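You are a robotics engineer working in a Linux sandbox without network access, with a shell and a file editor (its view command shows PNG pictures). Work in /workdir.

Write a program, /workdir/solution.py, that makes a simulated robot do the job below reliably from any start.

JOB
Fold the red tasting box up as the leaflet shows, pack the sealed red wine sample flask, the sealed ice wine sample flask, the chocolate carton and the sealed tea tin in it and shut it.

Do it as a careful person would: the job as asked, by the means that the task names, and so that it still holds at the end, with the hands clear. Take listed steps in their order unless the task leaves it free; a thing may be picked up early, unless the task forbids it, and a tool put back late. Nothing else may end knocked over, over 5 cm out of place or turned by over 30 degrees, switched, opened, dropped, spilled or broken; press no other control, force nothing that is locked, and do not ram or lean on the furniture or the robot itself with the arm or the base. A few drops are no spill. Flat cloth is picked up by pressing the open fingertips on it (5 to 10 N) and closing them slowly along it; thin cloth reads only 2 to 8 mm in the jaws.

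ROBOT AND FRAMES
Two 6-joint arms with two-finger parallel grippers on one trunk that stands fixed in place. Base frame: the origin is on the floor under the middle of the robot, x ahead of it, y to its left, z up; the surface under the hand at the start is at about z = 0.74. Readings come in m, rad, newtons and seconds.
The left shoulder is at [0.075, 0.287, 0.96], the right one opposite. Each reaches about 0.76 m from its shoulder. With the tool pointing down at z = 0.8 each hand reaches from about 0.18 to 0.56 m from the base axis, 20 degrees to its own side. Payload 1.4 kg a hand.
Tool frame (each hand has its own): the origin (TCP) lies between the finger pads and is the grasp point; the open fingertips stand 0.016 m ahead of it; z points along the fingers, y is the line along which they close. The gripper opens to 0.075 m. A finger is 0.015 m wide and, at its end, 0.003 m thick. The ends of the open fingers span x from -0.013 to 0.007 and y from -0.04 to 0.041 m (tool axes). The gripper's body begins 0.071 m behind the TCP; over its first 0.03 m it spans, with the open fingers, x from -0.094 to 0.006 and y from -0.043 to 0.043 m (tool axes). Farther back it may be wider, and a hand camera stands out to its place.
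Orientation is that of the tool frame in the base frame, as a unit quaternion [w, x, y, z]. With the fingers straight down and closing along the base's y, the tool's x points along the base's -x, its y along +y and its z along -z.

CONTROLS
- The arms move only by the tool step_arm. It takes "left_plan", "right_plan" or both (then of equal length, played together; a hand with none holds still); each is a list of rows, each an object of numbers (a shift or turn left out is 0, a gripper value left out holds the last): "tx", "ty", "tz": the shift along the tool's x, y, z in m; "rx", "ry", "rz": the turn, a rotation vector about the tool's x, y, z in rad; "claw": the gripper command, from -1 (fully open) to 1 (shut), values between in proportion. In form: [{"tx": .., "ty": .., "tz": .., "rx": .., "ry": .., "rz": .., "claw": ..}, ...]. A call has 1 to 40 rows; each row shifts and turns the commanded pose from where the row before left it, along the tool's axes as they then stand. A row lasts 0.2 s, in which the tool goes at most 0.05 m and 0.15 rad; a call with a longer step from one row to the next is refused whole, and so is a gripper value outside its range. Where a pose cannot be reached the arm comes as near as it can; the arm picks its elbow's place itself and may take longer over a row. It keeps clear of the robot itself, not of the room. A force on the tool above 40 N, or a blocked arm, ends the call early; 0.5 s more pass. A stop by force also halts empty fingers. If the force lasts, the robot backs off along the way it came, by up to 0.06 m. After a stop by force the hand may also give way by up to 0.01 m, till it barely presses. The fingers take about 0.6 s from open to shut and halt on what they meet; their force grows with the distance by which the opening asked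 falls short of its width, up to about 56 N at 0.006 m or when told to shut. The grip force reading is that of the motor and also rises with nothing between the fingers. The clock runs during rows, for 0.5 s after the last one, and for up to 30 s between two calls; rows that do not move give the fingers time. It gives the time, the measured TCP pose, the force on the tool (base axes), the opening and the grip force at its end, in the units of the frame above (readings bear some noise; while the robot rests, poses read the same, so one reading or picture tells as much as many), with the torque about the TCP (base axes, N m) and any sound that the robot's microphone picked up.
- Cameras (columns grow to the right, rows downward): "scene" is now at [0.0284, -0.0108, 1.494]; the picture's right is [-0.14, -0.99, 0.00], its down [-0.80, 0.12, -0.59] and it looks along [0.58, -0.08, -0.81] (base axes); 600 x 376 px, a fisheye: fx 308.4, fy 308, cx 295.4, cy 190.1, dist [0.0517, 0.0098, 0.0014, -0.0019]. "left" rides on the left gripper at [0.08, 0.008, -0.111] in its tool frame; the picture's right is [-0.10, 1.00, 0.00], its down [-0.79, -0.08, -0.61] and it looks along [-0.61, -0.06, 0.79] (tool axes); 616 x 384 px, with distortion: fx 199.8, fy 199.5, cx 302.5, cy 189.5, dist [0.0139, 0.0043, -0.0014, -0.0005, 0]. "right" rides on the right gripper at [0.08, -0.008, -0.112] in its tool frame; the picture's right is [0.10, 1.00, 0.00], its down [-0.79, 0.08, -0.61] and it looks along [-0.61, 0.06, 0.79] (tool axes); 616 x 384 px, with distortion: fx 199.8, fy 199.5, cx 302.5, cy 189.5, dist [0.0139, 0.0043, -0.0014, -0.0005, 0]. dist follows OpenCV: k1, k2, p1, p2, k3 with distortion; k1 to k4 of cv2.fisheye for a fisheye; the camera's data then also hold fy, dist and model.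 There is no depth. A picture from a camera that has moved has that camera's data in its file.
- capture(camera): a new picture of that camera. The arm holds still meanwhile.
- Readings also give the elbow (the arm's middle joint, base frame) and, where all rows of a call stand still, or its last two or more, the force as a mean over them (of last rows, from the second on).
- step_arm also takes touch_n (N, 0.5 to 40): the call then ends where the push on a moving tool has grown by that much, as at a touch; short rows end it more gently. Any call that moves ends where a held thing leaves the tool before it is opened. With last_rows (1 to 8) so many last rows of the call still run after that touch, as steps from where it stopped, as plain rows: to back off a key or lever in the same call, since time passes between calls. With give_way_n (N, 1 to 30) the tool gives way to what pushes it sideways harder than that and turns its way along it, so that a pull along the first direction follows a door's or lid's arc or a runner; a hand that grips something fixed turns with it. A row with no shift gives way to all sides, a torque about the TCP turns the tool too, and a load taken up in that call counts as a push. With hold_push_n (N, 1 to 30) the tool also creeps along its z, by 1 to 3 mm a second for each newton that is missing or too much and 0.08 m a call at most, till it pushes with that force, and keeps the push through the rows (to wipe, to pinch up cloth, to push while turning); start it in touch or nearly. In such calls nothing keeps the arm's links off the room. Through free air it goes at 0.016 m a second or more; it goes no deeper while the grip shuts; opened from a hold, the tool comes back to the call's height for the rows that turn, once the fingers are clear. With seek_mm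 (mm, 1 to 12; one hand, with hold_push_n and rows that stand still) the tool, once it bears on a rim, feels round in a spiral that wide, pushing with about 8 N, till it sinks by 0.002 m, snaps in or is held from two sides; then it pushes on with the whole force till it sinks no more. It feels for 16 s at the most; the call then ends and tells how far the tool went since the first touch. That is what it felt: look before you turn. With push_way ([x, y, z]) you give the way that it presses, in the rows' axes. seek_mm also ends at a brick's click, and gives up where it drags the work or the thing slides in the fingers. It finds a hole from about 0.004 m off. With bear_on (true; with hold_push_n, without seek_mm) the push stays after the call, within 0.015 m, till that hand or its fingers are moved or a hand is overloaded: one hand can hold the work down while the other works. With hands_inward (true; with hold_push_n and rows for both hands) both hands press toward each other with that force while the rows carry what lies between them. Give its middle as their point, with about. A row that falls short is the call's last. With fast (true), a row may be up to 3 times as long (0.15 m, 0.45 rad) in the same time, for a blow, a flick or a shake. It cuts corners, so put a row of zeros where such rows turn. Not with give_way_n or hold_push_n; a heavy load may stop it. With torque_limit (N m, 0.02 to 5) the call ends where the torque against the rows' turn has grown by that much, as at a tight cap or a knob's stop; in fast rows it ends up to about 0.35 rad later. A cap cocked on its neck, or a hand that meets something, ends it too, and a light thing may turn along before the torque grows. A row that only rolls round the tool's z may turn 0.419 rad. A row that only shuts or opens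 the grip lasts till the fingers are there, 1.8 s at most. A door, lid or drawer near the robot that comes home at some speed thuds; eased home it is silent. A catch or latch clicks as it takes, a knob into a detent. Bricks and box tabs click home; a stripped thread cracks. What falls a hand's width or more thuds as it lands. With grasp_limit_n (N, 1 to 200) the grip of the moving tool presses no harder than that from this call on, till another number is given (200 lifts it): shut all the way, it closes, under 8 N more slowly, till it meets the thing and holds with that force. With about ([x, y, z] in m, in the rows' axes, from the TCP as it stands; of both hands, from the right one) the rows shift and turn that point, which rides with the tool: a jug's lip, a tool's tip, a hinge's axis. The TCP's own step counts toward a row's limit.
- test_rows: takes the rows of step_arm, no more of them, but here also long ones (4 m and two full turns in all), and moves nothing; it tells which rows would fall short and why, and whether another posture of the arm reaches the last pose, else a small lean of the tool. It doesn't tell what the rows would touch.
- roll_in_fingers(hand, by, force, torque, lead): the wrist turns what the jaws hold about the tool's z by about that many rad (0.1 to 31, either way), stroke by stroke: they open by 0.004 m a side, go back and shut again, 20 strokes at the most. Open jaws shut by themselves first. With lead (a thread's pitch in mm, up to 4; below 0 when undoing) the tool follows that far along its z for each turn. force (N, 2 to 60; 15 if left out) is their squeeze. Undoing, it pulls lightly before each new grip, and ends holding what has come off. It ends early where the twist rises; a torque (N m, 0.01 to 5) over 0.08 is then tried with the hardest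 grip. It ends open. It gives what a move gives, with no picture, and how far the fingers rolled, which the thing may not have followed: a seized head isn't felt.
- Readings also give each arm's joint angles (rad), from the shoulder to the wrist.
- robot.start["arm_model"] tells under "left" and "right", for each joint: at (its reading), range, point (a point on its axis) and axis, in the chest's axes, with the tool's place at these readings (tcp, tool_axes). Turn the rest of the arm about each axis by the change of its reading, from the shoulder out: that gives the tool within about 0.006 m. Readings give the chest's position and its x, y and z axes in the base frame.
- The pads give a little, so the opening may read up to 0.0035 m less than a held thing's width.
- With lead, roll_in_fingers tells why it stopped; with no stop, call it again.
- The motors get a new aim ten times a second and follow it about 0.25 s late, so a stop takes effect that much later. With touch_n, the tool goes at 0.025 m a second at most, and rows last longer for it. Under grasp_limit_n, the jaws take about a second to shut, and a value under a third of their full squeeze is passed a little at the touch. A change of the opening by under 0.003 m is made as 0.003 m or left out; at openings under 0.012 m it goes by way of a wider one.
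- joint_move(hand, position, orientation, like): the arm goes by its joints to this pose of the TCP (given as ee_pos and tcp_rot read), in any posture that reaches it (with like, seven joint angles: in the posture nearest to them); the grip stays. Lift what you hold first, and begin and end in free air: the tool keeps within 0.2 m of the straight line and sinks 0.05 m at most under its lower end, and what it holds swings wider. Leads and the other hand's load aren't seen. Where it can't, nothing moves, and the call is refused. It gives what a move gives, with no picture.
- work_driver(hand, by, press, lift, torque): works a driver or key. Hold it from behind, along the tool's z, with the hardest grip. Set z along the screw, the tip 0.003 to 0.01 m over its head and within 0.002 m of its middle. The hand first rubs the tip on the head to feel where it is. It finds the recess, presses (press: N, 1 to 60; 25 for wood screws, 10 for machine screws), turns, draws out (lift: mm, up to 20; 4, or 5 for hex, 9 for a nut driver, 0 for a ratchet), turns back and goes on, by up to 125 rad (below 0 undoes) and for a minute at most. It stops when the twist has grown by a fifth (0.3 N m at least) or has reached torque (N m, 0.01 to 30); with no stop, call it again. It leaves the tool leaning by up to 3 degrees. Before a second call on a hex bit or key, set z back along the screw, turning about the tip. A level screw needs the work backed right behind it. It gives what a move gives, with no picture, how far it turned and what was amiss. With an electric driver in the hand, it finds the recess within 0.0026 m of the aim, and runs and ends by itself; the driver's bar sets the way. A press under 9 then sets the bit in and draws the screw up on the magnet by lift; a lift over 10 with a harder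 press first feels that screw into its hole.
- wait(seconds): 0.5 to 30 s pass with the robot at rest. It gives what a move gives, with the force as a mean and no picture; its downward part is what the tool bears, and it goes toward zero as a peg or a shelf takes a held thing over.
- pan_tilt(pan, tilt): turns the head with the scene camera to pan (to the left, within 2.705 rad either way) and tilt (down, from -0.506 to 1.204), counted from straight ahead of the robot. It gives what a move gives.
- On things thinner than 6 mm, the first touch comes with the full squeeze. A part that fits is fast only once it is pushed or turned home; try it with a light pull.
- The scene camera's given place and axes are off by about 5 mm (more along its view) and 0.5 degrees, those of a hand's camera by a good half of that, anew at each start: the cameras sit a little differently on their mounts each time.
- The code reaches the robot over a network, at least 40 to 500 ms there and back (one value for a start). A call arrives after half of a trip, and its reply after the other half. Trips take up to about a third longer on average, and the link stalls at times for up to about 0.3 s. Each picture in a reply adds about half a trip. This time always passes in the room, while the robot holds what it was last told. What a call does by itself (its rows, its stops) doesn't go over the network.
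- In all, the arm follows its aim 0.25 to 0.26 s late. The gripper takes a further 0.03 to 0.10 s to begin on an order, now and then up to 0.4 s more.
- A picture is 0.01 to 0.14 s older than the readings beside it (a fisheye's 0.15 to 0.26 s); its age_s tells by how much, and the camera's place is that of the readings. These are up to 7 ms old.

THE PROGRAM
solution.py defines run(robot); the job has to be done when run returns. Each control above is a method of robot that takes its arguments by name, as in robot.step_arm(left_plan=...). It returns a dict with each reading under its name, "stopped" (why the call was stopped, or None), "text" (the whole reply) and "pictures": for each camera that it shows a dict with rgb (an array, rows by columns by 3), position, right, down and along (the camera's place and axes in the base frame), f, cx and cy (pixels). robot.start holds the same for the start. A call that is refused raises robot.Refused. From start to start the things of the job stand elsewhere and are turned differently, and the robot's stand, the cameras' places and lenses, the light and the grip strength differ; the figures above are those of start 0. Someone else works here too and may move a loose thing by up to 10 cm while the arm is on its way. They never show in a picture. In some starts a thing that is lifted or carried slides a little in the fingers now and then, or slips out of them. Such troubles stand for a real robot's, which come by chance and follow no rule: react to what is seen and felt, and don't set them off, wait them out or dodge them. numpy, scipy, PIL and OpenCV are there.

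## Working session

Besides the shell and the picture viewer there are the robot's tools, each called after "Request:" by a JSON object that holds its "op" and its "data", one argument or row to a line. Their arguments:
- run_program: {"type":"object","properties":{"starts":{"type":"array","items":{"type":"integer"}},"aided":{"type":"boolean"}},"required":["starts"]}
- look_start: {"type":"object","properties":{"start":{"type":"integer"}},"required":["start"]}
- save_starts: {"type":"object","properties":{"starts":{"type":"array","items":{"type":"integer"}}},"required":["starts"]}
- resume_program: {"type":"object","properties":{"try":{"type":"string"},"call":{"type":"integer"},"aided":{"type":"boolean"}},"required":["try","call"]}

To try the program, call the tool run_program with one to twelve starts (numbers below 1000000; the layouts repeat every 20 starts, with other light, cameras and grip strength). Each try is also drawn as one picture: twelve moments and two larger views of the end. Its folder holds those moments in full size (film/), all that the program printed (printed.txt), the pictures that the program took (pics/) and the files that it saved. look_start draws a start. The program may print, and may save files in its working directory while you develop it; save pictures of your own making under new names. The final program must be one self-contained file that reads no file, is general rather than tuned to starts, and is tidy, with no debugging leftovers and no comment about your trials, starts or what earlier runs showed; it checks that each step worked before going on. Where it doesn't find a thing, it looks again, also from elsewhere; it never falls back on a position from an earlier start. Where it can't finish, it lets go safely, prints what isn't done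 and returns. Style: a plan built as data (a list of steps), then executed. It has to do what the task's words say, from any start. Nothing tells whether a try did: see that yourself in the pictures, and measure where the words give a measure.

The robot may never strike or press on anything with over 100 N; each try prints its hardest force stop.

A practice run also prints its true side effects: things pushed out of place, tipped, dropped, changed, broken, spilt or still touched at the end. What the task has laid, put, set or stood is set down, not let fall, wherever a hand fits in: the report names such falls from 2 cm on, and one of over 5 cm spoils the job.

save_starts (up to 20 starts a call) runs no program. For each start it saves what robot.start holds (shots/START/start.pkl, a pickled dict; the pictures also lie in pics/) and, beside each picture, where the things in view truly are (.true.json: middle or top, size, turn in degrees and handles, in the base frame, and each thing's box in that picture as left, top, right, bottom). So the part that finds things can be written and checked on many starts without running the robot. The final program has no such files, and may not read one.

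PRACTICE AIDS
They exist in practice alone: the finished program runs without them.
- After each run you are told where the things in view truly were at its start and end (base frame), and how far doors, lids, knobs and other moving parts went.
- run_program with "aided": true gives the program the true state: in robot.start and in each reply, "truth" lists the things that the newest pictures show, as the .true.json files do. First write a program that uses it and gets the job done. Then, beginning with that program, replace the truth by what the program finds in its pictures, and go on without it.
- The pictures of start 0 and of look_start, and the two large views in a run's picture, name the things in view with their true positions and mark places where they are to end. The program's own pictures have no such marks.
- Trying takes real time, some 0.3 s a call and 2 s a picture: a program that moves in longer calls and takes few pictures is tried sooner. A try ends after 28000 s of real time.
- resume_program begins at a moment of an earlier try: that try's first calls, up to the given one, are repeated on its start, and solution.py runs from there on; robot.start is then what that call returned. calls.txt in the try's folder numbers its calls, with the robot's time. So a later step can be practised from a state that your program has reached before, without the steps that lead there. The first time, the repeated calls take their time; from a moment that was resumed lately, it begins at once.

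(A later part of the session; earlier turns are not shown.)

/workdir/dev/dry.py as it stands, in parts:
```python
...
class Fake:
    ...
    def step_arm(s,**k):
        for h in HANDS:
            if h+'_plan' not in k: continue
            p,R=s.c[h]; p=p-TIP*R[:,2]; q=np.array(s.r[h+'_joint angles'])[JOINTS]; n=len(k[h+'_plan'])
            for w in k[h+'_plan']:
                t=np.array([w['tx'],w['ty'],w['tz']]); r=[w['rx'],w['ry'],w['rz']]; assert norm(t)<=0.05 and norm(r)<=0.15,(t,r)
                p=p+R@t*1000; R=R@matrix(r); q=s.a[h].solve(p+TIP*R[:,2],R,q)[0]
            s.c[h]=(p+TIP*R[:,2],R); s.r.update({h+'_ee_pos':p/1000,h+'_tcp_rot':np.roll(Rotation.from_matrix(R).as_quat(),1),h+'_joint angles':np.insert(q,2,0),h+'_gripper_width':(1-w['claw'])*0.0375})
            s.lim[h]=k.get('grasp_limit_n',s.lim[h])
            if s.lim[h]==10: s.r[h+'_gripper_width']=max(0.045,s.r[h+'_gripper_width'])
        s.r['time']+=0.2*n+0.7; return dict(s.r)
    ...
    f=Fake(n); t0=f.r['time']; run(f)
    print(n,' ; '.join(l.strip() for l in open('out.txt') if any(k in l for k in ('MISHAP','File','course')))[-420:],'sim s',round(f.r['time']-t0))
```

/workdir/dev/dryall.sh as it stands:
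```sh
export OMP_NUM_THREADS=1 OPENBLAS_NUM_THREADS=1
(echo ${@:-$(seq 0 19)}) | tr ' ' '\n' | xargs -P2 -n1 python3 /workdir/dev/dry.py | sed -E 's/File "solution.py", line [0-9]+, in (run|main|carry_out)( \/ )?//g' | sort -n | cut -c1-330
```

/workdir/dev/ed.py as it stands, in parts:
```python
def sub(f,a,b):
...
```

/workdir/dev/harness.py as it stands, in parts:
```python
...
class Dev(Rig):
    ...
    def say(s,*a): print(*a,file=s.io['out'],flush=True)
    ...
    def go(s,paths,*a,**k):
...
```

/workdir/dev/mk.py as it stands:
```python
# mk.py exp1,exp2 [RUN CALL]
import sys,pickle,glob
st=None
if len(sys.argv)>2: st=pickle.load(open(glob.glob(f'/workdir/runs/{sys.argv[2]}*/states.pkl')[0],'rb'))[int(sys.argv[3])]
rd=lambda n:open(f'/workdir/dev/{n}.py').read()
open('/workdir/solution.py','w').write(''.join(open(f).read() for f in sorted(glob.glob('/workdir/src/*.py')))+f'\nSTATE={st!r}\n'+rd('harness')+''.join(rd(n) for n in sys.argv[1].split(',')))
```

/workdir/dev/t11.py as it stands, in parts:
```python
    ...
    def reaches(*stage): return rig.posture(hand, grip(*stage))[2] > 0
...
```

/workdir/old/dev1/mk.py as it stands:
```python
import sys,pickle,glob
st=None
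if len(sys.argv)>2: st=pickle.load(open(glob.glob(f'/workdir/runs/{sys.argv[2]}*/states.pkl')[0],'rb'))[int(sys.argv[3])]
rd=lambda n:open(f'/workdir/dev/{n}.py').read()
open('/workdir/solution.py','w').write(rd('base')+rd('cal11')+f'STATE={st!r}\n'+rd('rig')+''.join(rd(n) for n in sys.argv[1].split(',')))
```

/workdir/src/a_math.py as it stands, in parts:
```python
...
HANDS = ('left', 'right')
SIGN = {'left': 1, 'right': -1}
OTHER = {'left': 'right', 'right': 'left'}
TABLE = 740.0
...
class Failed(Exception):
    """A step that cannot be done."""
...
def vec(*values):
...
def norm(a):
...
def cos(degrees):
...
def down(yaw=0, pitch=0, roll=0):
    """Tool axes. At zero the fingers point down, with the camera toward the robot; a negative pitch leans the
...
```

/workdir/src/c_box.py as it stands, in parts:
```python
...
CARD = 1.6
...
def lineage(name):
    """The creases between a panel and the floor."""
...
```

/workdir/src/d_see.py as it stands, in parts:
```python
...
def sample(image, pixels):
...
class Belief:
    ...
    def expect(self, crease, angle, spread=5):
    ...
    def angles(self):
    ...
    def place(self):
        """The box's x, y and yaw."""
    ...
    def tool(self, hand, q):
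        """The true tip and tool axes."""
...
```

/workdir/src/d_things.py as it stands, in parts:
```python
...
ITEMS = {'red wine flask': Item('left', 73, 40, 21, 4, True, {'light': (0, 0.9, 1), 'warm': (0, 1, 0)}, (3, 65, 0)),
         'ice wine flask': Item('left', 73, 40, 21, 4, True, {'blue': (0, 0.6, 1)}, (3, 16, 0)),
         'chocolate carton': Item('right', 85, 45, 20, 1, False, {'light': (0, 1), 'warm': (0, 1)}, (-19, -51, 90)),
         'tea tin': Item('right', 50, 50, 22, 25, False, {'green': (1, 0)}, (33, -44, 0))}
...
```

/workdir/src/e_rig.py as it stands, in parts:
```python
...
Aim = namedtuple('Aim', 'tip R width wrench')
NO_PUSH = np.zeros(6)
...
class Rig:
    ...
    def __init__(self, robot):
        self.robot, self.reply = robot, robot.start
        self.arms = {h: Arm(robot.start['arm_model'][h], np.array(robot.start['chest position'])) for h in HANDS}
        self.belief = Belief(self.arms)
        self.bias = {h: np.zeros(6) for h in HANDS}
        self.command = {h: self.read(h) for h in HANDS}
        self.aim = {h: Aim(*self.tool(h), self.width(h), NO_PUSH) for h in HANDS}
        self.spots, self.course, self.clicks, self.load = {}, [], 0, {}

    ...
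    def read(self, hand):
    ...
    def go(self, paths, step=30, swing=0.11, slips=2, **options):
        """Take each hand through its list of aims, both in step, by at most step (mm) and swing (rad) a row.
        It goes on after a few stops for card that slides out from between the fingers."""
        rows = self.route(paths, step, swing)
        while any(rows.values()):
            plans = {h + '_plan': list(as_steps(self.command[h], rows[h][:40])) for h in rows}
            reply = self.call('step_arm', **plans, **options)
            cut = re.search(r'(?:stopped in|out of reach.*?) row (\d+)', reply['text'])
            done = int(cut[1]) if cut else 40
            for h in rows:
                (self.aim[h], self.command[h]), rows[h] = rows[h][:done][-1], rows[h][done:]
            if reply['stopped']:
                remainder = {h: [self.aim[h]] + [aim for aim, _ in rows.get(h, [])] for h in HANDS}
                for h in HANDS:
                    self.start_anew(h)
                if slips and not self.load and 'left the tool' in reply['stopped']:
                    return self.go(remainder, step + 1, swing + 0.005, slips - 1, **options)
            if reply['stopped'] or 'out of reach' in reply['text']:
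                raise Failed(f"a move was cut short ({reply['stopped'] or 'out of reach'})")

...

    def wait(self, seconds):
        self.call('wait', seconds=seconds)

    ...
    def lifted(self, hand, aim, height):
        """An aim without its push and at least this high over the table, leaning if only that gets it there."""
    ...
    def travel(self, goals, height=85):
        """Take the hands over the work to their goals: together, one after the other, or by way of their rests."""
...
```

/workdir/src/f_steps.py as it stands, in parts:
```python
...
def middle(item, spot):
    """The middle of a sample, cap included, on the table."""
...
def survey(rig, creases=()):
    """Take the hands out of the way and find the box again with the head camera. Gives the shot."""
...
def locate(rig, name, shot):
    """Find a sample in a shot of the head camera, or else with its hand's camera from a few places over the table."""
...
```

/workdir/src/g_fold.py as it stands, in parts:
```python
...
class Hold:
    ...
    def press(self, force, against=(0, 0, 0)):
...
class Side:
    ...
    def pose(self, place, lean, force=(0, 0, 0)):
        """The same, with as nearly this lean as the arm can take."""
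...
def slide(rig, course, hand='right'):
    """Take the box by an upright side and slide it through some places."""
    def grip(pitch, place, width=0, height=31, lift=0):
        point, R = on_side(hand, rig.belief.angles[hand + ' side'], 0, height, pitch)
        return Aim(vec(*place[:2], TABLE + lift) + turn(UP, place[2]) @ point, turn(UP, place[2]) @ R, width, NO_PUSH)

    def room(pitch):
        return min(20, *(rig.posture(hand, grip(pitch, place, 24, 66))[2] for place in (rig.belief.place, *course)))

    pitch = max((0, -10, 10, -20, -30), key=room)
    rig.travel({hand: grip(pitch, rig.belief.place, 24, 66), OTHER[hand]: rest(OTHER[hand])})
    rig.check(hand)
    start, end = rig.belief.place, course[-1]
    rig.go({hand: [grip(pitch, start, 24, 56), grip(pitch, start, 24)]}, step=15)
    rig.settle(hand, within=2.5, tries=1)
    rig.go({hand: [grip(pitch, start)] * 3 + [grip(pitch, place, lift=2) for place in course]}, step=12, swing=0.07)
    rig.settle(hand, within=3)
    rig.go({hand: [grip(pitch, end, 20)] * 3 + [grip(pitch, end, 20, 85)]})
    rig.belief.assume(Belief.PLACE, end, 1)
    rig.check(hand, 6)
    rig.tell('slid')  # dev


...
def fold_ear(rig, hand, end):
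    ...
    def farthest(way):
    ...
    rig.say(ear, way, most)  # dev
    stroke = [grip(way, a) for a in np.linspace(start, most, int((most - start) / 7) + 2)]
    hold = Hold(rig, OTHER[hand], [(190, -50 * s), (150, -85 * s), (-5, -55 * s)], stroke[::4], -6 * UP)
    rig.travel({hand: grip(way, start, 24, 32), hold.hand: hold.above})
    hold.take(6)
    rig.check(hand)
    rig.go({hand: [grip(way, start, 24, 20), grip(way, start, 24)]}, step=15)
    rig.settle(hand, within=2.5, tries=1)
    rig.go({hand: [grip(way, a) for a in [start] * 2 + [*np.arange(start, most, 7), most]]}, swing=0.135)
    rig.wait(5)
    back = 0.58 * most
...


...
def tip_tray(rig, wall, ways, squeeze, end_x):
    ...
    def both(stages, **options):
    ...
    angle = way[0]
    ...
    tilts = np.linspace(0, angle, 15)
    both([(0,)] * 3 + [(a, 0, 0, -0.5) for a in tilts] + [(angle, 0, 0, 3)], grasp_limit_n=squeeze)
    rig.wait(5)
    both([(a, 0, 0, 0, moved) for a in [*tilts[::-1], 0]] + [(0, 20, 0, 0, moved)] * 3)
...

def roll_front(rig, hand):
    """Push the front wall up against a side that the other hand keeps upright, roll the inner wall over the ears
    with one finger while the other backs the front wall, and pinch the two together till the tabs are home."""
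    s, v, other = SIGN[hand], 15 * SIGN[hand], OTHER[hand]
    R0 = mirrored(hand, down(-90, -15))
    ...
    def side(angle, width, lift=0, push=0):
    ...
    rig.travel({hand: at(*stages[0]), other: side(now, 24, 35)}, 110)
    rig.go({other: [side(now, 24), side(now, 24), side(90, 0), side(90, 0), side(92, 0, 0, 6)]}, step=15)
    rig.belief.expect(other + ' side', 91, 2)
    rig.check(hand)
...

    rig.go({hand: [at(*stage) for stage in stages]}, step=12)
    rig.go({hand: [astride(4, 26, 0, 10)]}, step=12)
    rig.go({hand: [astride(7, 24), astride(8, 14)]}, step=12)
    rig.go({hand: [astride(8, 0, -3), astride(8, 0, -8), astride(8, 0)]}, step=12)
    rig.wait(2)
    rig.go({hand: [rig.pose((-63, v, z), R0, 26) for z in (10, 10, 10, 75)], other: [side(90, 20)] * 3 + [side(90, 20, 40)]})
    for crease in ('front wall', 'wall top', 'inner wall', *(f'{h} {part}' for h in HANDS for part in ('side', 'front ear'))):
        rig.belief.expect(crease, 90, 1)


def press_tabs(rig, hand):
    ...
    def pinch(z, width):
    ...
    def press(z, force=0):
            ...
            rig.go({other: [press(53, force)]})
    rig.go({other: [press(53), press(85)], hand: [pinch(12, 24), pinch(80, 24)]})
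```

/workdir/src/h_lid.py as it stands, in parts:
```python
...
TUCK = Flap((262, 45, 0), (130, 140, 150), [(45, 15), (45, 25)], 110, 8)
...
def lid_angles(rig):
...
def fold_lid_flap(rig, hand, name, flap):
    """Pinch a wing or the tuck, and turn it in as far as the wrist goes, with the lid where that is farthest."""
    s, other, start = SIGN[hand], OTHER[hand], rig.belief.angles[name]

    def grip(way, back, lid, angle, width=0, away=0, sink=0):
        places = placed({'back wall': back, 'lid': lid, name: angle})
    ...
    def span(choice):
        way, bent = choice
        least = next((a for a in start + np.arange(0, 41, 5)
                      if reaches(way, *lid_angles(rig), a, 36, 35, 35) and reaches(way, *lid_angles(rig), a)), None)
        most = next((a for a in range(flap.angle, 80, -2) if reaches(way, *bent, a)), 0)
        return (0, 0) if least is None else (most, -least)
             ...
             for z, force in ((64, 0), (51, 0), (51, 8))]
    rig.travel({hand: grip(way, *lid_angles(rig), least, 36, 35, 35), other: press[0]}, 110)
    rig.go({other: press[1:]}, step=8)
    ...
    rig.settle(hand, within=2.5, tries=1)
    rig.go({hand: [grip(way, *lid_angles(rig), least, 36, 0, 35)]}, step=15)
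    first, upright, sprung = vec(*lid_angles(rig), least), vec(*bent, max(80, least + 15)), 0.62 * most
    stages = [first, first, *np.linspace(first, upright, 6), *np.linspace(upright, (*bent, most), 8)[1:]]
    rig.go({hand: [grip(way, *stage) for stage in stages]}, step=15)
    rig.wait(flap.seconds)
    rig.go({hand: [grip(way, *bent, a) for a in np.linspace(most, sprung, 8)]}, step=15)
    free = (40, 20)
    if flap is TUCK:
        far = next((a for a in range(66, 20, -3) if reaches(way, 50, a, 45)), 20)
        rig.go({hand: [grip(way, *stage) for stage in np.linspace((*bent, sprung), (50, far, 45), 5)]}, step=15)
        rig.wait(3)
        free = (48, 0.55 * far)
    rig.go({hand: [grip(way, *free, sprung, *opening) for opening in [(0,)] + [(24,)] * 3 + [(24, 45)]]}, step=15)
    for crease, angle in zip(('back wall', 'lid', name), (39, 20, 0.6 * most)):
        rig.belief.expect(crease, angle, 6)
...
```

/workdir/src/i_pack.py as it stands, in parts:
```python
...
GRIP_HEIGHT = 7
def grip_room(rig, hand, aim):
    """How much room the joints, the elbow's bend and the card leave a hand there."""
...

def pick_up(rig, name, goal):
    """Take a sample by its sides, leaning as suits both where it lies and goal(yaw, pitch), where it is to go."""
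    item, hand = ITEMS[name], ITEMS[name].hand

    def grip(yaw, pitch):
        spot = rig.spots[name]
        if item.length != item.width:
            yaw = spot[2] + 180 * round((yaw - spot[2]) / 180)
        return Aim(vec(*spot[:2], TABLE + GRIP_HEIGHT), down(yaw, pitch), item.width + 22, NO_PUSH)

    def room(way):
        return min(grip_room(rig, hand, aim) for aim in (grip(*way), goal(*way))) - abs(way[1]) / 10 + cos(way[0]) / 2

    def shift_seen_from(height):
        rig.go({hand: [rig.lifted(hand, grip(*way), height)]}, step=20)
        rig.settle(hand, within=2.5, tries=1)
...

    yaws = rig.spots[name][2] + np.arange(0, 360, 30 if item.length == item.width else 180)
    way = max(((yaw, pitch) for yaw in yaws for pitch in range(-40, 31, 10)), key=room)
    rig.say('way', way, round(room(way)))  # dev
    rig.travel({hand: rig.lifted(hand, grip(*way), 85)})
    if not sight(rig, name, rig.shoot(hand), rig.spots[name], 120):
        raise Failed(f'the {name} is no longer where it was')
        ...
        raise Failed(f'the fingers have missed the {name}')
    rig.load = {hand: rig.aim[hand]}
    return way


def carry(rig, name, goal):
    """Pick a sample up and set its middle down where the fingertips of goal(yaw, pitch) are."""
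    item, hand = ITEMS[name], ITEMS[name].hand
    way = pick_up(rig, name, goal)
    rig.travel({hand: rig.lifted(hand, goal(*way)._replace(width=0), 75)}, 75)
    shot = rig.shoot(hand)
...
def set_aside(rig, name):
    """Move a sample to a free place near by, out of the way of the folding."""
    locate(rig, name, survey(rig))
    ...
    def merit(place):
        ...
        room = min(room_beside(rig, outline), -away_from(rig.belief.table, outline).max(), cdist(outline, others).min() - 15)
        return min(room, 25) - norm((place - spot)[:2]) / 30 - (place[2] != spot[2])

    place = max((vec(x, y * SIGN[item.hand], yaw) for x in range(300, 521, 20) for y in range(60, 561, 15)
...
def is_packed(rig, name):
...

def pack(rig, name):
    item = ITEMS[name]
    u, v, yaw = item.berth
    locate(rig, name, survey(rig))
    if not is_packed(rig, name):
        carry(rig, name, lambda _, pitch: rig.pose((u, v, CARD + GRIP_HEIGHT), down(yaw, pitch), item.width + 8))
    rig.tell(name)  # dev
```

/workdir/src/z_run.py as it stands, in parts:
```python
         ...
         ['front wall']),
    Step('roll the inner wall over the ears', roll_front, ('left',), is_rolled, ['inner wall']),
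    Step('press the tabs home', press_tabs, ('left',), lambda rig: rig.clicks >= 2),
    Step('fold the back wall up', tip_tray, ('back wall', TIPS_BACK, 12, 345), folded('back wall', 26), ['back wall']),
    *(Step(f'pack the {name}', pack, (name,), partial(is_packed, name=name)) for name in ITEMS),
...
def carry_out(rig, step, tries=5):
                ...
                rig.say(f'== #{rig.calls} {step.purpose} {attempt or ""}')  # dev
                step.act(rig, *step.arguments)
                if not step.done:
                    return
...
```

```bash
cd /workdir && cat dev/ed.py && grep -h "^way" runs/048_*/out.txt | sed -E 's/np.float64//' | awk '{printf "%s%s %s; ",$2,$3,$4}'; cat > /tmp/p.py <<'EOF'
exec(open('dev/ed.py').read())
sub('e_rig',"""                if slips and not self.load and 'left the tool' in reply['stopped']:
                    return self.go(remainder, step + 1, swing + 0.005, slips - 1, **options)
""","""                if 'left the tool' in reply['stopped']:
                    if slips and not self.load:
                        return self.go(remainder, step + 1, swing + 0.005, slips - 1, **options)
                    self.load = {}
""")
sub('e_rig',"""    def wait(self, seconds):""","""    def pinch(self, aims, **options):
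        \"\"\"Shut the fingers on the card at these aims.\"\"\"
        self.go({h: [aim] * 2 for h, aim in aims.items()}, step=15, **options)
        if min(map(self.width, aims)) < CARD / 4:
            raise Failed('the fingers have missed the card')

    def wait(self, seconds):""")
sub('e_rig',"self.spots, self.course, self.clicks, self.load = {}, [], 0, {}","self.spots, self.course, self.load, self.clicks, self.attempt = {}, [], {}, 0, 0")
sub('g_fold',"""    rig.go({hand: [grip(pitch, start)] * 3 + [grip(pitch, place, lift=2) for place in course]}, step=12, swing=0.07)
""","""    rig.pinch({hand: grip(pitch, start)})
    rig.go({hand: [grip(pitch, place, lift=2) for place in course]}, step=12, swing=0.07)
""")
sub('g_fold',"""    rig.go({hand: [grip(way, a) for a in [start] * 2 + [*np.arange(start, most, 7), most]]}, swing=0.135)
""","""    rig.pinch({hand: grip(way, start)})
    rig.go({hand: [grip(way, a) for a in (*np.arange(start, most, 7), most)]}, swing=0.135)
""")
sub('g_fold',"""    both([(0,)] * 3 + [(a, 0, 0, -0.5) for a in tilts] + [(angle, 0, 0, 3)], grasp_limit_n=squeeze)
""","""    rig.pinch({h: grip(h, way, 0) for h in HANDS}, grasp_limit_n=min(squeeze + 8 * rig.attempt, 200))
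    both([(a, 0, 0, -0.5) for a in tilts] + [(angle, 0, 0, 3)])
""")
sub('g_fold',"SIGN[hand], 15 * SIGN[hand], OTHER[hand]","SIGN[hand], 26 * SIGN[hand], OTHER[hand]")
sub('g_fold',"""    rig.go({other: [side(now, 24), side(now, 24), side(90, 0), side(90, 0), side(92, 0, 0, 6)]}, step=15)
""","""    rig.go({other: [side(now, 24)]}, step=15)
    rig.pinch({other: side(90, 0)})
    rig.go({other: [side(92, 0, 0, 6)]})
""")
sub('g_fold',"""    rig.go({other: [press(53), press(85)], hand: [pinch(12, 24), pinch(80, 24)]})
""","""    rig.go({other: [press(53), press(85)], hand: [pinch(12, 24), pinch(80, 24)]})
    expect_square(rig)
""")
sub('g_fold',"""    for crease in ('front wall', 'wall top', 'inner wall', *(f'{h} {part}' for h in HANDS for part in ('side', 'front ear'))):
        rig.belief.expect(crease, 90, 1)
""","""    expect_square(rig)
""")
sub('g_fold',"""def roll_front(rig, hand):""","""def expect_square(rig):
    for crease in (*lineage('inner wall'), *lineage('left front ear'), *lineage('right front ear')):
        rig.belief.expect(crease, 90, 1)


def roll_front(rig, hand):""")
sub('z_run',"is_rolled, ['inner wall']),","is_rolled, ['inner wall', 'right side']),")
sub('z_run',"TIPS_BACK, 12, 345)","TIPS_BACK, 18, 345)")
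sub('z_run',"""                step.act(rig, *step.arguments)
""","""                rig.attempt = attempt
                step.act(rig, *step.arguments)
""")
sub('h_lid',"""        least = next((a for a in start + np.arange(0, 41, 5)
                      if reaches(way, *lid_angles(rig), a, 36, 35, 35) and reaches(way, *lid_angles(rig), a)), None)
""","""        least = next((a for a in start + np.arange(0, 41, 5)
                      if all(reaches(way, *lid_angles(rig), a, *how) for how in (above, astride, ()))), None)
""")
sub('h_lid',"""    s, other, start = SIGN[hand], OTHER[hand], rig.belief.angles[name]
""","""    s, other, start = SIGN[hand], OTHER[hand], rig.belief.angles[name]
    above, astride = (46, 35, 35), (46, 0, 35)
""")
sub('h_lid',"least, 36, 35, 35), other","least, *above), other")
sub('h_lid',"""    rig.go({hand: [grip(way, *lid_angles(rig), least, 36, 0, 35)]}, step=15)
    first, upright, sprung = vec(*lid_angles(rig), least), vec(*bent, max(80, least + 15)), 0.62 * most
    stages = [first, first, *np.linspace(first, upright, 6), *np.linspace(upright, (*bent, most), 8)[1:]]
""","""    first, upright, sprung = vec(*lid_angles(rig), least), vec(*bent, max(80, least + 15)), 0.62 * most
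    rig.go({hand: [grip(way, *first, *astride)]}, step=15)
    rig.pinch({hand: grip(way, *first)})
    stages = [*np.linspace(first, upright, 6), *np.linspace(upright, (*bent, most), 8)[1:]]
""")
sub('h_lid',"""    free = (40, 20)
    if flap is TUCK:
        far = next((a for a in range(66, 20, -3) if reaches(way, 50, a, 45)), 20)
        rig.go({hand: [grip(way, *stage) for stage in np.linspace((*bent, sprung), (50, far, 45), 5)]}, step=15)
        rig.wait(3)
        free = (48, 0.55 * far)
""","""    free = first[:2]
    far = next((a for a in range(72, 20, -3) if reaches(way, 52, a, sprung)), 0)
    if far > 2.5 * free[1]:
        rig.go({hand: [grip(way, *lid, sprung) for lid in np.linspace(bent, (52, far), 5)]}, step=15)
        rig.wait(4)
        free = vec(43, 0.44 * far)
""")
sub('h_lid',"(39, 20, 0.6 * most)","(*free, 0.6 * most)")
sub('h_lid','''as far as the wrist goes, with the lid where that is farthest."""''','''as far as the wrist goes, with the lid where that is farthest.
    Then bend the lid up by it, which brings the other flaps nearer."""''')
sub('i_pack','''def pick_up(rig, name, goal):
    """Take a sample by its sides, leaning as suits both where it lies and goal(yaw, pitch), where it is to go."""
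    item, hand = ITEMS[name], ITEMS[name].hand

    def grip(yaw, pitch):
        spot = rig.spots[name]
        if item.length != item.width:
            yaw = spot[2] + 180 * round((yaw - spot[2]) / 180)
        return Aim(vec(*spot[:2], TABLE + GRIP_HEIGHT), down(yaw, pitch), item.width + 22, NO_PUSH)

    def room(way):
        return min(grip_room(rig, hand, aim) for aim in (grip(*way), goal(*way))) - abs(way[1]) / 10 + cos(way[0]) / 2
''','''def grasp(rig, name, yaw, pitch):
    """The open fingers on both sides of a sample."""
    item, spot = ITEMS[name], rig.spots[name]
    if item.length != item.width:
        yaw = spot[2] + 180 * round((yaw - spot[2]) / 180)
    return Aim(vec(*spot[:2], TABLE + GRIP_HEIGHT), down(yaw, pitch), item.width + 22, NO_PUSH)


def best_way(rig, name, goal):
    """The yaw and pitch that best suit both where a sample lies and goal(yaw, pitch), and the room that they leave."""
    item, spot = ITEMS[name], rig.spots[name]

    def room(way):
        start, end = grasp(rig, name, *way), goal(*way)
        end = end._replace(tip=end.tip + end.R @ start.R.T @ (vec(*spot[:2], TABLE) - middle(item, spot)))
        return min(grip_room(rig, item.hand, aim) for aim in (start, end)) - abs(way[1]) / 10 + cos(way[0]) / 2

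    yaws = spot[2] + np.arange(0, 360, 30 if item.length == item.width else 180)
    way = max(((yaw, pitch) for yaw in yaws for pitch in range(-40, 31, 5)), key=room)
    rig.say('way', way, round(room(way)))  # dev
    return way, room(way)


def pick_up(rig, name, way):
    """Take a sample by its sides, looking at it again at each stage of the way down."""
    item, hand = ITEMS[name], ITEMS[name].hand
''')
sub('i_pack',"rig.lifted(hand, grip(*way), height)","rig.lifted(hand, grasp(rig, name, *way), height)")
sub('i_pack','''    yaws = rig.spots[name][2] + np.arange(0, 360, 30 if item.length == item.width else 180)
    way = max(((yaw, pitch) for yaw in yaws for pitch in range(-40, 31, 10)), key=room)
    rig.say('way', way, round(room(way)))  # dev
    rig.travel({hand: rig.lifted(hand, grip(*way), 85)})
''','''    rig.travel({hand: rig.lifted(hand, grasp(rig, name, *way), 85)})
''')
sub('i_pack',"""    rig.load = {hand: rig.aim[hand]}
    return way
""","""    rig.load = {hand: rig.aim[hand]}
""")
sub('i_pack',"""    way = pick_up(rig, name, goal)
""","""    way = best_way(rig, name, goal)[0]
    pick_up(rig, name, way)
""")
sub('i_pack',"""step=12)
    rig.load = {}
""","""step=12)
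    if rig.tool(hand)[0][2] > aim.tip[2] + 9:
        raise Failed(f'the {name} does not go down')
    rig.load = {}
""")
sub('i_pack',"""        return min(room, 25) - norm((place - spot)[:2]) / 30 - (place[2] != spot[2])
""","""        awkward = max(0, abs(place[0] - 390) - 60) + max(0, abs(place[1]) - 400)
        return min(room, 25) - awkward / 10 - norm((place - spot)[:2]) / 30 - (place[2] != spot[2])
""")
sub('i_pack',"Move a sample to a free place near by,","Move a sample to a free and handy place near by,")
sub('i_pack','''def pack(rig, name):
    item = ITEMS[name]
    u, v, yaw = item.berth
    locate(rig, name, survey(rig))
    if not is_packed(rig, name):
        carry(rig, name, lambda _, pitch: rig.pose((u, v, CARD + GRIP_HEIGHT), down(yaw, pitch), item.width + 8))
''','''def pack(rig, name):
    """Put a sample in its berth, by way of a handier place if no one grip suits both ends."""
    u, v, yaw = ITEMS[name].berth

    def berth(_, pitch):
        return rig.pose((u, v, CARD + GRIP_HEIGHT), down(yaw, pitch), ITEMS[name].width + 8)

    locate(rig, name, survey(rig))
    if is_packed(rig, name):
        return
    if best_way(rig, name, berth)[1] < 1:
        set_aside(rig, name)
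    carry(rig, name, berth)
''')
EOF
python3 /tmp/p.py && python3 dev/mk.py e9 && time sh dev/dryall.sh
```

```text
def sub(f,a,b):
    f='/workdir/src/'+f+'.py' if '/' not in f else f
    s=open(f).read(); assert s.count(a)==1,(f,a,s.count(a)); open(f,'w').write(s.replace(a,b))
((291.0),0) 15; ((330.0),0) 15; ((-3.0),0) 8; ((274.5),0) 15; ((291.0),0) 6; ((0.0),-20) 14; ((-4.5),0) 8; ((388.5),-20) 13; ((9.0),-10) 5; ((0.0),-20) 14; ((327.0),0) 15; ((0.0),0) 16; ((0.0),0) 16; ((3.0),0) 8; ((343.5),-30) 12; ((0.0),-10) 14; ((58.5),0) 7; ((0.0),-20) 14; ((10.5),0) 15; ((-3.0),0) 7; ((0.0),-30) 12; ((0.0),-10) 14; ((10.5),0) 7; ((0.0),-20) 14; ((348.0),0) 8; ((369.0),0) 15; ((82.5),0) 6; ((0.0),-20) 14; ((16.5),0) 15; ((357.0),20) -1; ((340.5),-20) 13; ((16.5),0) 7; ((0.0),-20) 14; ((69.0),0) 15; ((351.0),0) 8; ((352.5),0) 15; ((69.0),0) 7; ((70.5),0) 7; ((0.0),-20) 14; 0 6.   7.] [345. -60.   0.] cost 2.2 gaps [15. 32. 57. 66. 79.] 12 ; #52 MISHAP the fingers have missed the card ; #61 MISHAP the fingers have missed the card ; #70 MISHAP the fingers have missed the card ; #79 MISHAP the fingers have missed the card ; #84  <run_path>.Failed: 4 tries did not do it sim s 111
1 .  -6.] [375. -95.  -3.] cost 2.0 gaps [18. 19. 20. 20. 30.] 131 ; #22 MISHAP the fingers have missed the card ; #31 MISHAP the fingers have missed the card ; #40 MISHAP the fingers have missed the card ; #49 MISHAP the fingers have missed the card ; #54  <run_path>.Failed: 4 tries did not do it sim s 75
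2 4.  -6.] [375. -25.   0.] cost 0.1 gaps [76. 71. 52. 49. 19.] 92 ; #22 MISHAP the fingers have missed the card ; #31 MISHAP the fingers have missed the card ; #40 MISHAP the fingers have missed the card ; #49 MISHAP the fingers have missed the card ; #54  <run_path>.Failed: 4 tries did not do it sim s 76
3 .   0.] [365. -90.   0.] cost 1.8 gaps [ 6. 10. 16. 19. 25.] 102 ; #37 MISHAP the fingers have missed the card ; #46 MISHAP the fingers have missed the card ; #55 MISHAP the fingers have missed the card ; #64 MISHAP the fingers have missed the card ; #69  <run_path>.Failed: 4 tries did not do it sim s 90
4 . -18.] [375.   0.   0.] cost 0.0 gaps [ 2. 25. 22. 28. 34.] 106 ; #22 MISHAP the fingers have missed the card ; #31 MISHAP the fingers have missed the card ; #40 MISHAP the fingers have missed the card ; #49 MISHAP the fingers have missed the card ; #54  <run_path>.Failed: 4 tries did not do it sim s 78
5 .] [375.   0.   0.] cost 0.0 gaps [ -8.  21.  65.  95. 137.] 124 ; #52 MISHAP the fingers have missed the card ; #61 MISHAP the fingers have missed the card ; #70 MISHAP the fingers have missed the card ; #79 MISHAP the fingers have missed the card ; #84  <run_path>.Failed: 4 tries did not do it sim s 117
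6 2. -14.] [375.  -5.   0.] cost 0.0 gaps [38. 43. 47. 39. 29.] 92 ; #37 MISHAP the fingers have missed the card ; #46 MISHAP the fingers have missed the card ; #55 MISHAP the fingers have missed the card ; #64 MISHAP the fingers have missed the card ; #69  <run_path>.Failed: 4 tries did not do it sim s 92
7 0. -10.] [375.   0.   0.] cost 0.0 gaps [49. 56. 73. 82. 91.] 92 ; #37 MISHAP the fingers have missed the card ; #46 MISHAP the fingers have missed the card ; #55 MISHAP the fingers have missed the card ; #64 MISHAP the fingers have missed the card ; #69  <run_path>.Failed: 4 tries did not do it sim s 92
8 6.  -2.] [375.   0.   0.] cost 0.0 gaps [84. 85. 86. 89. 95.] 92 ; #37 MISHAP the fingers have missed the card ; #46 MISHAP the fingers have missed the card ; #55 MISHAP the fingers have missed the card ; #64 MISHAP the fingers have missed the card ; #69  <run_path>.Failed: 4 tries did not do it sim s 93
9 7.  -6.] [375. -50.   0.] cost 0.5 gaps [-2. 15. 31. 30. 28.] 44 ; #22 MISHAP the fingers have missed the card ; #31 MISHAP the fingers have missed the card ; #40 MISHAP the fingers have missed the card ; #49 MISHAP the fingers have missed the card ; #54  <run_path>.Failed: 4 tries did not do it sim s 75
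10 .   10.] [375. -95.   0.] cost 1.8 gaps [21. 28. 39. 37. 28.] 92 ; #22 MISHAP the fingers have missed the card ; #31 MISHAP the fingers have missed the card ; #40 MISHAP the fingers have missed the card ; #49 MISHAP the fingers have missed the card ; #54  <run_path>.Failed: 4 tries did not do it sim s 77
11 4.   0.] [375.   0.   0.] cost 0.0 gaps [33. 44. 59. 69. 84.] 92 ; #52 MISHAP the fingers have missed the card ; #61 MISHAP the fingers have missed the card ; #70 MISHAP the fingers have missed the card ; #79 MISHAP the fingers have missed the card ; #84  <run_path>.Failed: 4 tries did not do it sim s 111
12 6.   4.] [375.   0.   0.] cost 0.0 gaps [45. 41. 35. 34. 33.] 92 ; #22 MISHAP the fingers have missed the card ; #31 MISHAP the fingers have missed the card ; #40 MISHAP the fingers have missed the card ; #49 MISHAP the fingers have missed the card ; #54  <run_path>.Failed: 4 tries did not do it sim s 76
13 8.  16.] [375. -50.   0.] cost 0.5 gaps [ 4. 15. 28. 33. 28.] 96 ; #22 MISHAP the fingers have missed the card ; #31 MISHAP the fingers have missed the card ; #40 MISHAP the fingers have missed the card ; #49 MISHAP the fingers have missed the card ; #54  <run_path>.Failed: 4 tries did not do it sim s 79
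14 .] [375.   0.   0.] cost 0.0 gaps [ -1.   6.  53.  80. 117.] 138 ; #52 MISHAP the fingers have missed the card ; #61 MISHAP the fingers have missed the card ; #70 MISHAP the fingers have missed the card ; #79 MISHAP the fingers have missed the card ; #84  <run_path>.Failed: 4 tries did not do it sim s 113
15 .] [375.   0.   0.] cost 0.0 gaps [-22.  -4.  29.  32.  33.] 125 ; #37 MISHAP the fingers have missed the card ; #46 MISHAP the fingers have missed the card ; #55 MISHAP the fingers have missed the card ; #64 MISHAP the fingers have missed the card ; #69  <run_path>.Failed: 4 tries did not do it sim s 95
16 0.  -2.] [375.  -5.   0.] cost 0.0 gaps [30. 29. 27. 26. 24.] 92 ; #22 MISHAP the fingers have missed the card ; #31 MISHAP the fingers have missed the card ; #40 MISHAP the fingers have missed the card ; #49 MISHAP the fingers have missed the card ; #54  <run_path>.Failed: 4 tries did not do it sim s 74
17 3.] [360.   0.   0.] cost 0.4 gaps [ 39.  54.  74.  87. 108.] 15 ; #37 MISHAP the fingers have missed the card ; #46 MISHAP the fingers have missed the card ; #55 MISHAP the fingers have missed the card ; #64 MISHAP the fingers have missed the card ; #69  <run_path>.Failed: 4 tries did not do it sim s 97
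18 0.   9.] [375. -45.   0.] cost 0.4 gaps [31. 39. 45. 41. 32.] 86 ; #22 MISHAP the fingers have missed the card ; #31 MISHAP the fingers have missed the card ; #40 MISHAP the fingers have missed the card ; #49 MISHAP the fingers have missed the card ; #54  <run_path>.Failed: 4 tries did not do it sim s 76
19 2. -13.] [375. -45.   0.] cost 0.4 gaps [17. 31. 23. 31. 24.] 92 ; #22 MISHAP the fingers have missed the card ; #31 MISHAP the fingers have missed the card ; #40 MISHAP the fingers have missed the card ; #49 MISHAP the fingers have missed the card ; #54  <run_path>.Failed: 4 tries did not do it sim s 77
real	1m44.241s
user	3m21.400s
sys	0m0.774s
```

```bash
cd /workdir && python3 - <<'EOF'
exec(open('dev/ed.py').read())
sub('/workdir/dev/dry.py',"(1-w['claw'])*0.0375})","max(0.001,(1-w['claw'])*0.0375)})")
sub('/workdir/dev/dry.py',"('MISHAP','File','course')))[-420:]","('MISHAP','File')))[:130]")
EOF
time sh dev/dryall.sh 0 1 4 6 9 15 | tr '\n' ';'; grep -E "wing|tuck|way|aside " /tmp/dry/6/out.txt | grep -v '\[' | tr '\n' ';'
```

```text
0  sim s 654;1  sim s 619;4  sim s 608;6  sim s 622;9  sim s 612;15  sim s 625;== #3 set the chocolate carton aside ;way (np.float64(376.0), 0) 15;way (np.float64(358.0), 5) 5;way (np.float64(358.0), 5) 5;way (np.float64(-18.0), -15) 14;way (np.float64(-18.0), -15) 14;way (np.float64(16.00000000000001), 0) 6;way (np.float64(16.00000000000001), 0) 6;way (np.float64(353.0), -20) 13;way (np.float64(353.0), -20) 13;== #240 fold the left wing in ;left wing 116 (45, 42) 142.0 30;== #255 fold the left wing in 1;left wing 140 (45, 42) 152.0 85;== #270 fold the right wing in ;right wing 132 (45, 42) 152.0 0;== #283 fold the tuck in ;tuck 130 (45, 15) 110.0 5;
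real	2m28.962s
user	4m40.632s
sys	0m0.511s
```

Request:
{"op": "run_program", "data": {
  "starts": [25,28,29,30,31,32,33,35,36,37,38,39],
  "aided": true
}}

```text
start 25: the program ran to its end; ended at 874 s after 393 calls; force stops 0; side effects: none; picture: runs/049_start25/film.png
truly, at the start (base frame, m): red tasting box middle [0.437, 0.126, 0.741], turned -83.0 degrees; sealed red wine sample flask middle [0.378, 0.318, 0.75], turned -91.0 degrees; red tasting box inside top [0.438, 0.126, 0.742], turned -83.0 degrees; sealed ice wine sample flask middle [0.594, 0.33, 0.75], turned -123.0 degrees; chocolate carton middle [0.279, -0.176, 0.75], turned -161.0 degrees; sealed tea tin middle [0.574, -0.07, 0.751], turned -41.0 degrees; red tasting box left front ear middle [0.33, 0.245, 0.741], turned to -0.0 degrees (shut 90.0, open 0.0); red tasting box right front ear middle [0.362, -0.016, 0.741], turned to -0.0 degrees (shut 90.0, open 0.0); red tasting box left side middle [0.421, 0.257, 0.741], turned to 0.0 degrees (shut 90.0, open 0.0); red tasting box front wall middle [0.347, 0.115, 0.741], turned to -0.0 degrees (shut 90.0, open 0.0); red tasting box wall top middle [0.319, 0.111, 0.741], turned to -0.0 degrees (shut 90.0, open 0.0); red tasting box inner wall middle [0.291, 0.108, 0.741], turned to -0.0 degrees (shut 90.0, open 0.0); red tasting box right side middle [0.453, -0.005, 0.741], turned to 0.0 degrees (shut 90.0, open 0.0); red tasting box left back ear middle [0.51, 0.268, 0.741], turned to 0.0 degrees (shut 90.0, open 0.0); red tasting box back wall middle [0.527, 0.137, 0.741], turned to -0.0 degrees (shut 90.0, open 0.0); red tasting box right back ear middle [0.542, 0.006, 0.741], turned to 0.0 degrees (shut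 90.0, open 0.0)
truly, at the end (base frame, m): red tasting box left side middle [0.336, 0.111, 0.767], turned to 89.5 degrees (shut 90.0, open 0.0); red tasting box left lid wing middle [0.338, 0.107, 0.771], turned to 90.9 degrees (shut 90.0, open 0.0); red tasting box right side middle [0.325, -0.101, 0.767], turned to 89.5 degrees (shut 90.0, open 0.0); red tasting box right lid wing middle [0.328, -0.098, 0.771], turned to 88.7 degrees (shut 90.0, open 0.0); red tasting box left front ear middle [0.272, 0.085, 0.767], turned to 89.6 degrees (shut 90.0, open 0.0); red tasting box right front ear middle [0.264, -0.069, 0.767], turned to 89.6 degrees (shut 90.0, open 0.0); red tasting box wall top middle [0.268, 0.008, 0.793], turned to 93.6 degrees (shut 90.0, open 0.0); red tasting box lid middle [0.336, 0.005, 0.791], turned to 93.9 degrees (shut 90.0, open 0.0); red tasting box inner wall middle [0.271, 0.008, 0.767], turned to 85.6 degrees (shut 90.0, open 0.0); red tasting box lid flap middle [0.274, 0.008, 0.766], turned to 86.0 degrees (shut 90.0, open 0.0); red tasting box front wall middle [0.266, 0.008, 0.767], turned to 89.5 degrees (shut 90.0, open 0.0); red tasting box back wall middle [0.396, 0.002, 0.767], turned to 88.3 degrees (shut 90.0, open 0.0)
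truly, parts that move: red tasting box left front ear turns from 90 (shut) to 0 (open) degrees: -0 at the start, -3.1 to 146.9 on the way, 89.6 at the end; red tasting box right front ear turns from 90 (shut) to 0 (open) degrees: -0 at the start, -5.6 to 148.6 on the way, 89.6 at the end; red tasting box left side turns from 90 (shut) to 0 (open) degrees: 0 at the start, 0 to 139 on the way, 89.5 at the end; red tasting box front wall turns from 90 (shut) to 0 (open) degrees: -0 at the start, -0 to 90.2 on the way, 89.5 at the end; red tasting box wall top turns from 90 (shut) to 0 (open) degrees: -0 at the start, -0 to 101.6 on the way, 93.6 at the end; red tasting box inner wall turns from 90 (shut) to 0 (open) degrees: -0 at the start, -0 to 103.8 on the way, 85.6 at the end; red tasting box right side turns from 90 (shut) to 0 (open) degrees: 0 at the start, 0 to 140.4 on the way, 89.5 at the end; red tasting box left back ear turns from 90 (shut) to 0 (open) degrees: 0 at the start, -3 to 146.3 on the way, 89.5 at the end

start 28: the program ran to its end; ended at 1016 s after 392 calls; force stops 0; side effects: none; picture: runs/049_start28/film.png
truly, at the start (base frame, m): red tasting box middle [0.406, 0.012, 0.741], turned -95.0 degrees; sealed red wine sample flask middle [0.348, 0.291, 0.75], turned -89.0 degrees; red tasting box inside top [0.408, 0.012, 0.742], turned -95.0 degrees; sealed ice wine sample flask middle [0.5, 0.269, 0.75], turned -99.0 degrees; chocolate carton middle [0.305, -0.2, 0.75], turned 175.0 degrees; sealed tea tin middle [0.508, -0.208, 0.751], turned 47.0 degrees; red tasting box right front ear middle [0.303, -0.11, 0.741], turned to -0.0 degrees (shut 90.0, open 0.0); red tasting box right side middle [0.394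, -0.119, 0.741], turned to 0.0 degrees (shut 90.0, open 0.0); red tasting box front wall middle [0.316, 0.021, 0.741], turned to -0.0 degrees (shut 90.0, open 0.0); red tasting box wall top middle [0.288, 0.023, 0.741], turned to -0.0 degrees (shut 90.0, open 0.0); red tasting box left front ear middle [0.327, 0.152, 0.741], turned to -0.0 degrees (shut 90.0, open 0.0); red tasting box inner wall middle [0.26, 0.026, 0.741], turned to -0.0 degrees (shut 90.0, open 0.0); red tasting box right back ear middle [0.484, -0.127, 0.741], turned to 0.0 degrees (shut 90.0, open 0.0); red tasting box left side middle [0.419, 0.144, 0.741], turned to 0.0 degrees (shut 90.0, open 0.0); red tasting box back wall middle [0.497, 0.004, 0.741], turned to -0.0 degrees (shut 90.0, open 0.0); red tasting box right lid wing middle [0.576, -0.126, 0.741], turned to 0.0 degrees (shut 90.0, open 0.0)
truly, at the end (base frame, m): red tasting box left lid wing middle [0.301, 0.11, 0.771], turned to 90.2 degrees (shut 90.0, open 0.0); red tasting box left side middle [0.3, 0.114, 0.767], turned to 89.3 degrees (shut 90.0, open 0.0); red tasting box right lid wing middle [0.315, -0.094, 0.771], turned to 90.1 degrees (shut 90.0, open 0.0); red tasting box right side middle [0.315, -0.098, 0.767], turned to 89.3 degrees (shut 90.0, open 0.0); red tasting box right front ear middle [0.251, -0.073, 0.767], turned to 89.6 degrees (shut 90.0, open 0.0); red tasting box left front ear middle [0.24, 0.081, 0.767], turned to 89.6 degrees (shut 90.0, open 0.0); red tasting box lid middle [0.311, 0.008, 0.791], turned to 91.7 degrees (shut 90.0, open 0.0); red tasting box wall top middle [0.245, 0.004, 0.793], turned to 91.0 degrees (shut 90.0, open 0.0); red tasting box lid flap middle [0.25, 0.004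, 0.767], turned to 88.6 degrees (shut 90.0, open 0.0); red tasting box front wall middle [0.243, 0.004, 0.767], turned to 89.5 degrees (shut 90.0, open 0.0); red tasting box back wall middle [0.372, 0.013, 0.767], turned to 90.0 degrees (shut 90.0, open 0.0)
truly, parts that move: red tasting box right front ear turns from 90 (shut) to 0 (open) degrees: -0 at the start, -4.4 to 146.6 on the way, 89.6 at the end; red tasting box right side turns from 90 (shut) to 0 (open) degrees: 0 at the start, 0 to 139.8 on the way, 89.3 at the end; red tasting box front wall turns from 90 (shut) to 0 (open) degrees: -0 at the start, -0 to 90.5 on the way, 89.5 at the end; red tasting box wall top turns from 90 (shut) to 0 (open) degrees: -0 at the start, -0 to 101.5 on the way, 91 at the end; red tasting box left front ear turns from 90 (shut) to 0 (open) degrees: -0 at the start, -4.3 to 147.2 on the way, 89.6 at the end; red tasting box inner wall turns from 90 (shut) to 0 (open) degrees: -0 at the start, -0 to 107.2 on the way, 88.2 at the end; red tasting box right back ear turns from 90 (shut) to 0 (open) degrees: 0 at the start, -4.4 to 150.2 on the way, 89.6 at the end; red tasting box left side turns from 90 (shut) to 0 (open) degrees: 0 at the start, 0 to 139.7 on the way, 89.3 at the end

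start 29: the program ran to its end; ended at 994 s after 389 calls; force stops 0; side effects: none; picture: runs/049_start29/film.png
truly, at the start (base frame, m): red tasting box middle [0.367, -0.014, 0.741], turned -103.0 degrees; sealed red wine sample flask middle [0.255, 0.173, 0.751], turned 97.0 degrees; red tasting box inside top [0.368, -0.015, 0.742], turned -103.0 degrees; sealed ice wine sample flask middle [0.482, 0.157, 0.75], turned -87.0 degrees; chocolate carton middle [0.426, -0.29, 0.75], turned -12.0 degrees; sealed tea tin middle [0.237, -0.344, 0.751], turned -166.0 degrees; red tasting box wall top middle [0.251, 0.012, 0.741], turned to 0.0 degrees (shut 90.0, open 0.0); red tasting box front wall middle [0.279, 0.006, 0.741], turned to 0.0 degrees (shut 90.0, open 0.0); red tasting box inner wall middle [0.224, 0.018, 0.741], turned to 0.0 degrees (shut 90.0, open 0.0); red tasting box left front ear middle [0.307, 0.135, 0.741], turned to -0.0 degrees (shut 90.0, open 0.0); red tasting box left side middle [0.397, 0.114, 0.741], turned to -0.0 degrees (shut 90.0, open 0.0); red tasting box right side middle [0.338, -0.143, 0.741], turned to -0.0 degrees (shut 90.0, open 0.0); red tasting box right front ear middle [0.249, -0.122, 0.741], turned to 0.0 degrees (shut 90.0, open 0.0); red tasting box right back ear middle [0.425, -0.163, 0.741], turned to 0.0 degrees (shut 90.0, open 0.0); red tasting box back wall middle [0.456, -0.035, 0.741], turned to -0.0 degrees (shut 90.0, open 0.0); red tasting box left back ear middle [0.484, 0.094, 0.741], turned to 0.0 degrees (shut 90.0, open 0.0)
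truly, at the end (base frame, m): sealed tea tin middle [0.233, -0.34, 0.751], turned -166.0 degrees; red tasting box left lid wing middle [0.336, 0.103, 0.771], turned to 90.3 degrees (shut 90.0, open 0.0); red tasting box left side middle [0.335, 0.107, 0.767], turned to 89.3 degrees (shut 90.0, open 0.0); red tasting box right lid wing middle [0.329, -0.101, 0.771], turned to 90.8 degrees (shut 90.0, open 0.0); red tasting box right side middle [0.328, -0.105, 0.767], turned to 89.3 degrees (shut 90.0, open 0.0); red tasting box left front ear middle [0.271, 0.08, 0.767], turned to 89.6 degrees (shut 90.0, open 0.0); red tasting box right front ear middle [0.266, -0.074, 0.767], turned to 89.6 degrees (shut 90.0, open 0.0); red tasting box lid middle [0.335, 0.001, 0.791], turned to 92.1 degrees (shut 90.0, open 0.0); red tasting box wall top middle [0.269, 0.003, 0.793], turned to 91.9 degrees (shut 90.0, open 0.0); red tasting box lid flap middle [0.274, 0.003, 0.767], turned to 88.0 degrees (shut 90.0, open 0.0); red tasting box inner wall middle [0.272, 0.003, 0.767], turned to 87.3 degrees (shut 90.0, open 0.0); red tasting box front wall middle [0.266, 0.003, 0.767], turned to 89.5 degrees (shut 90.0, open 0.0); red tasting box back wall middle [0.396, -0.001, 0.767], turned to 89.8 degrees (shut 90.0, open 0.0)
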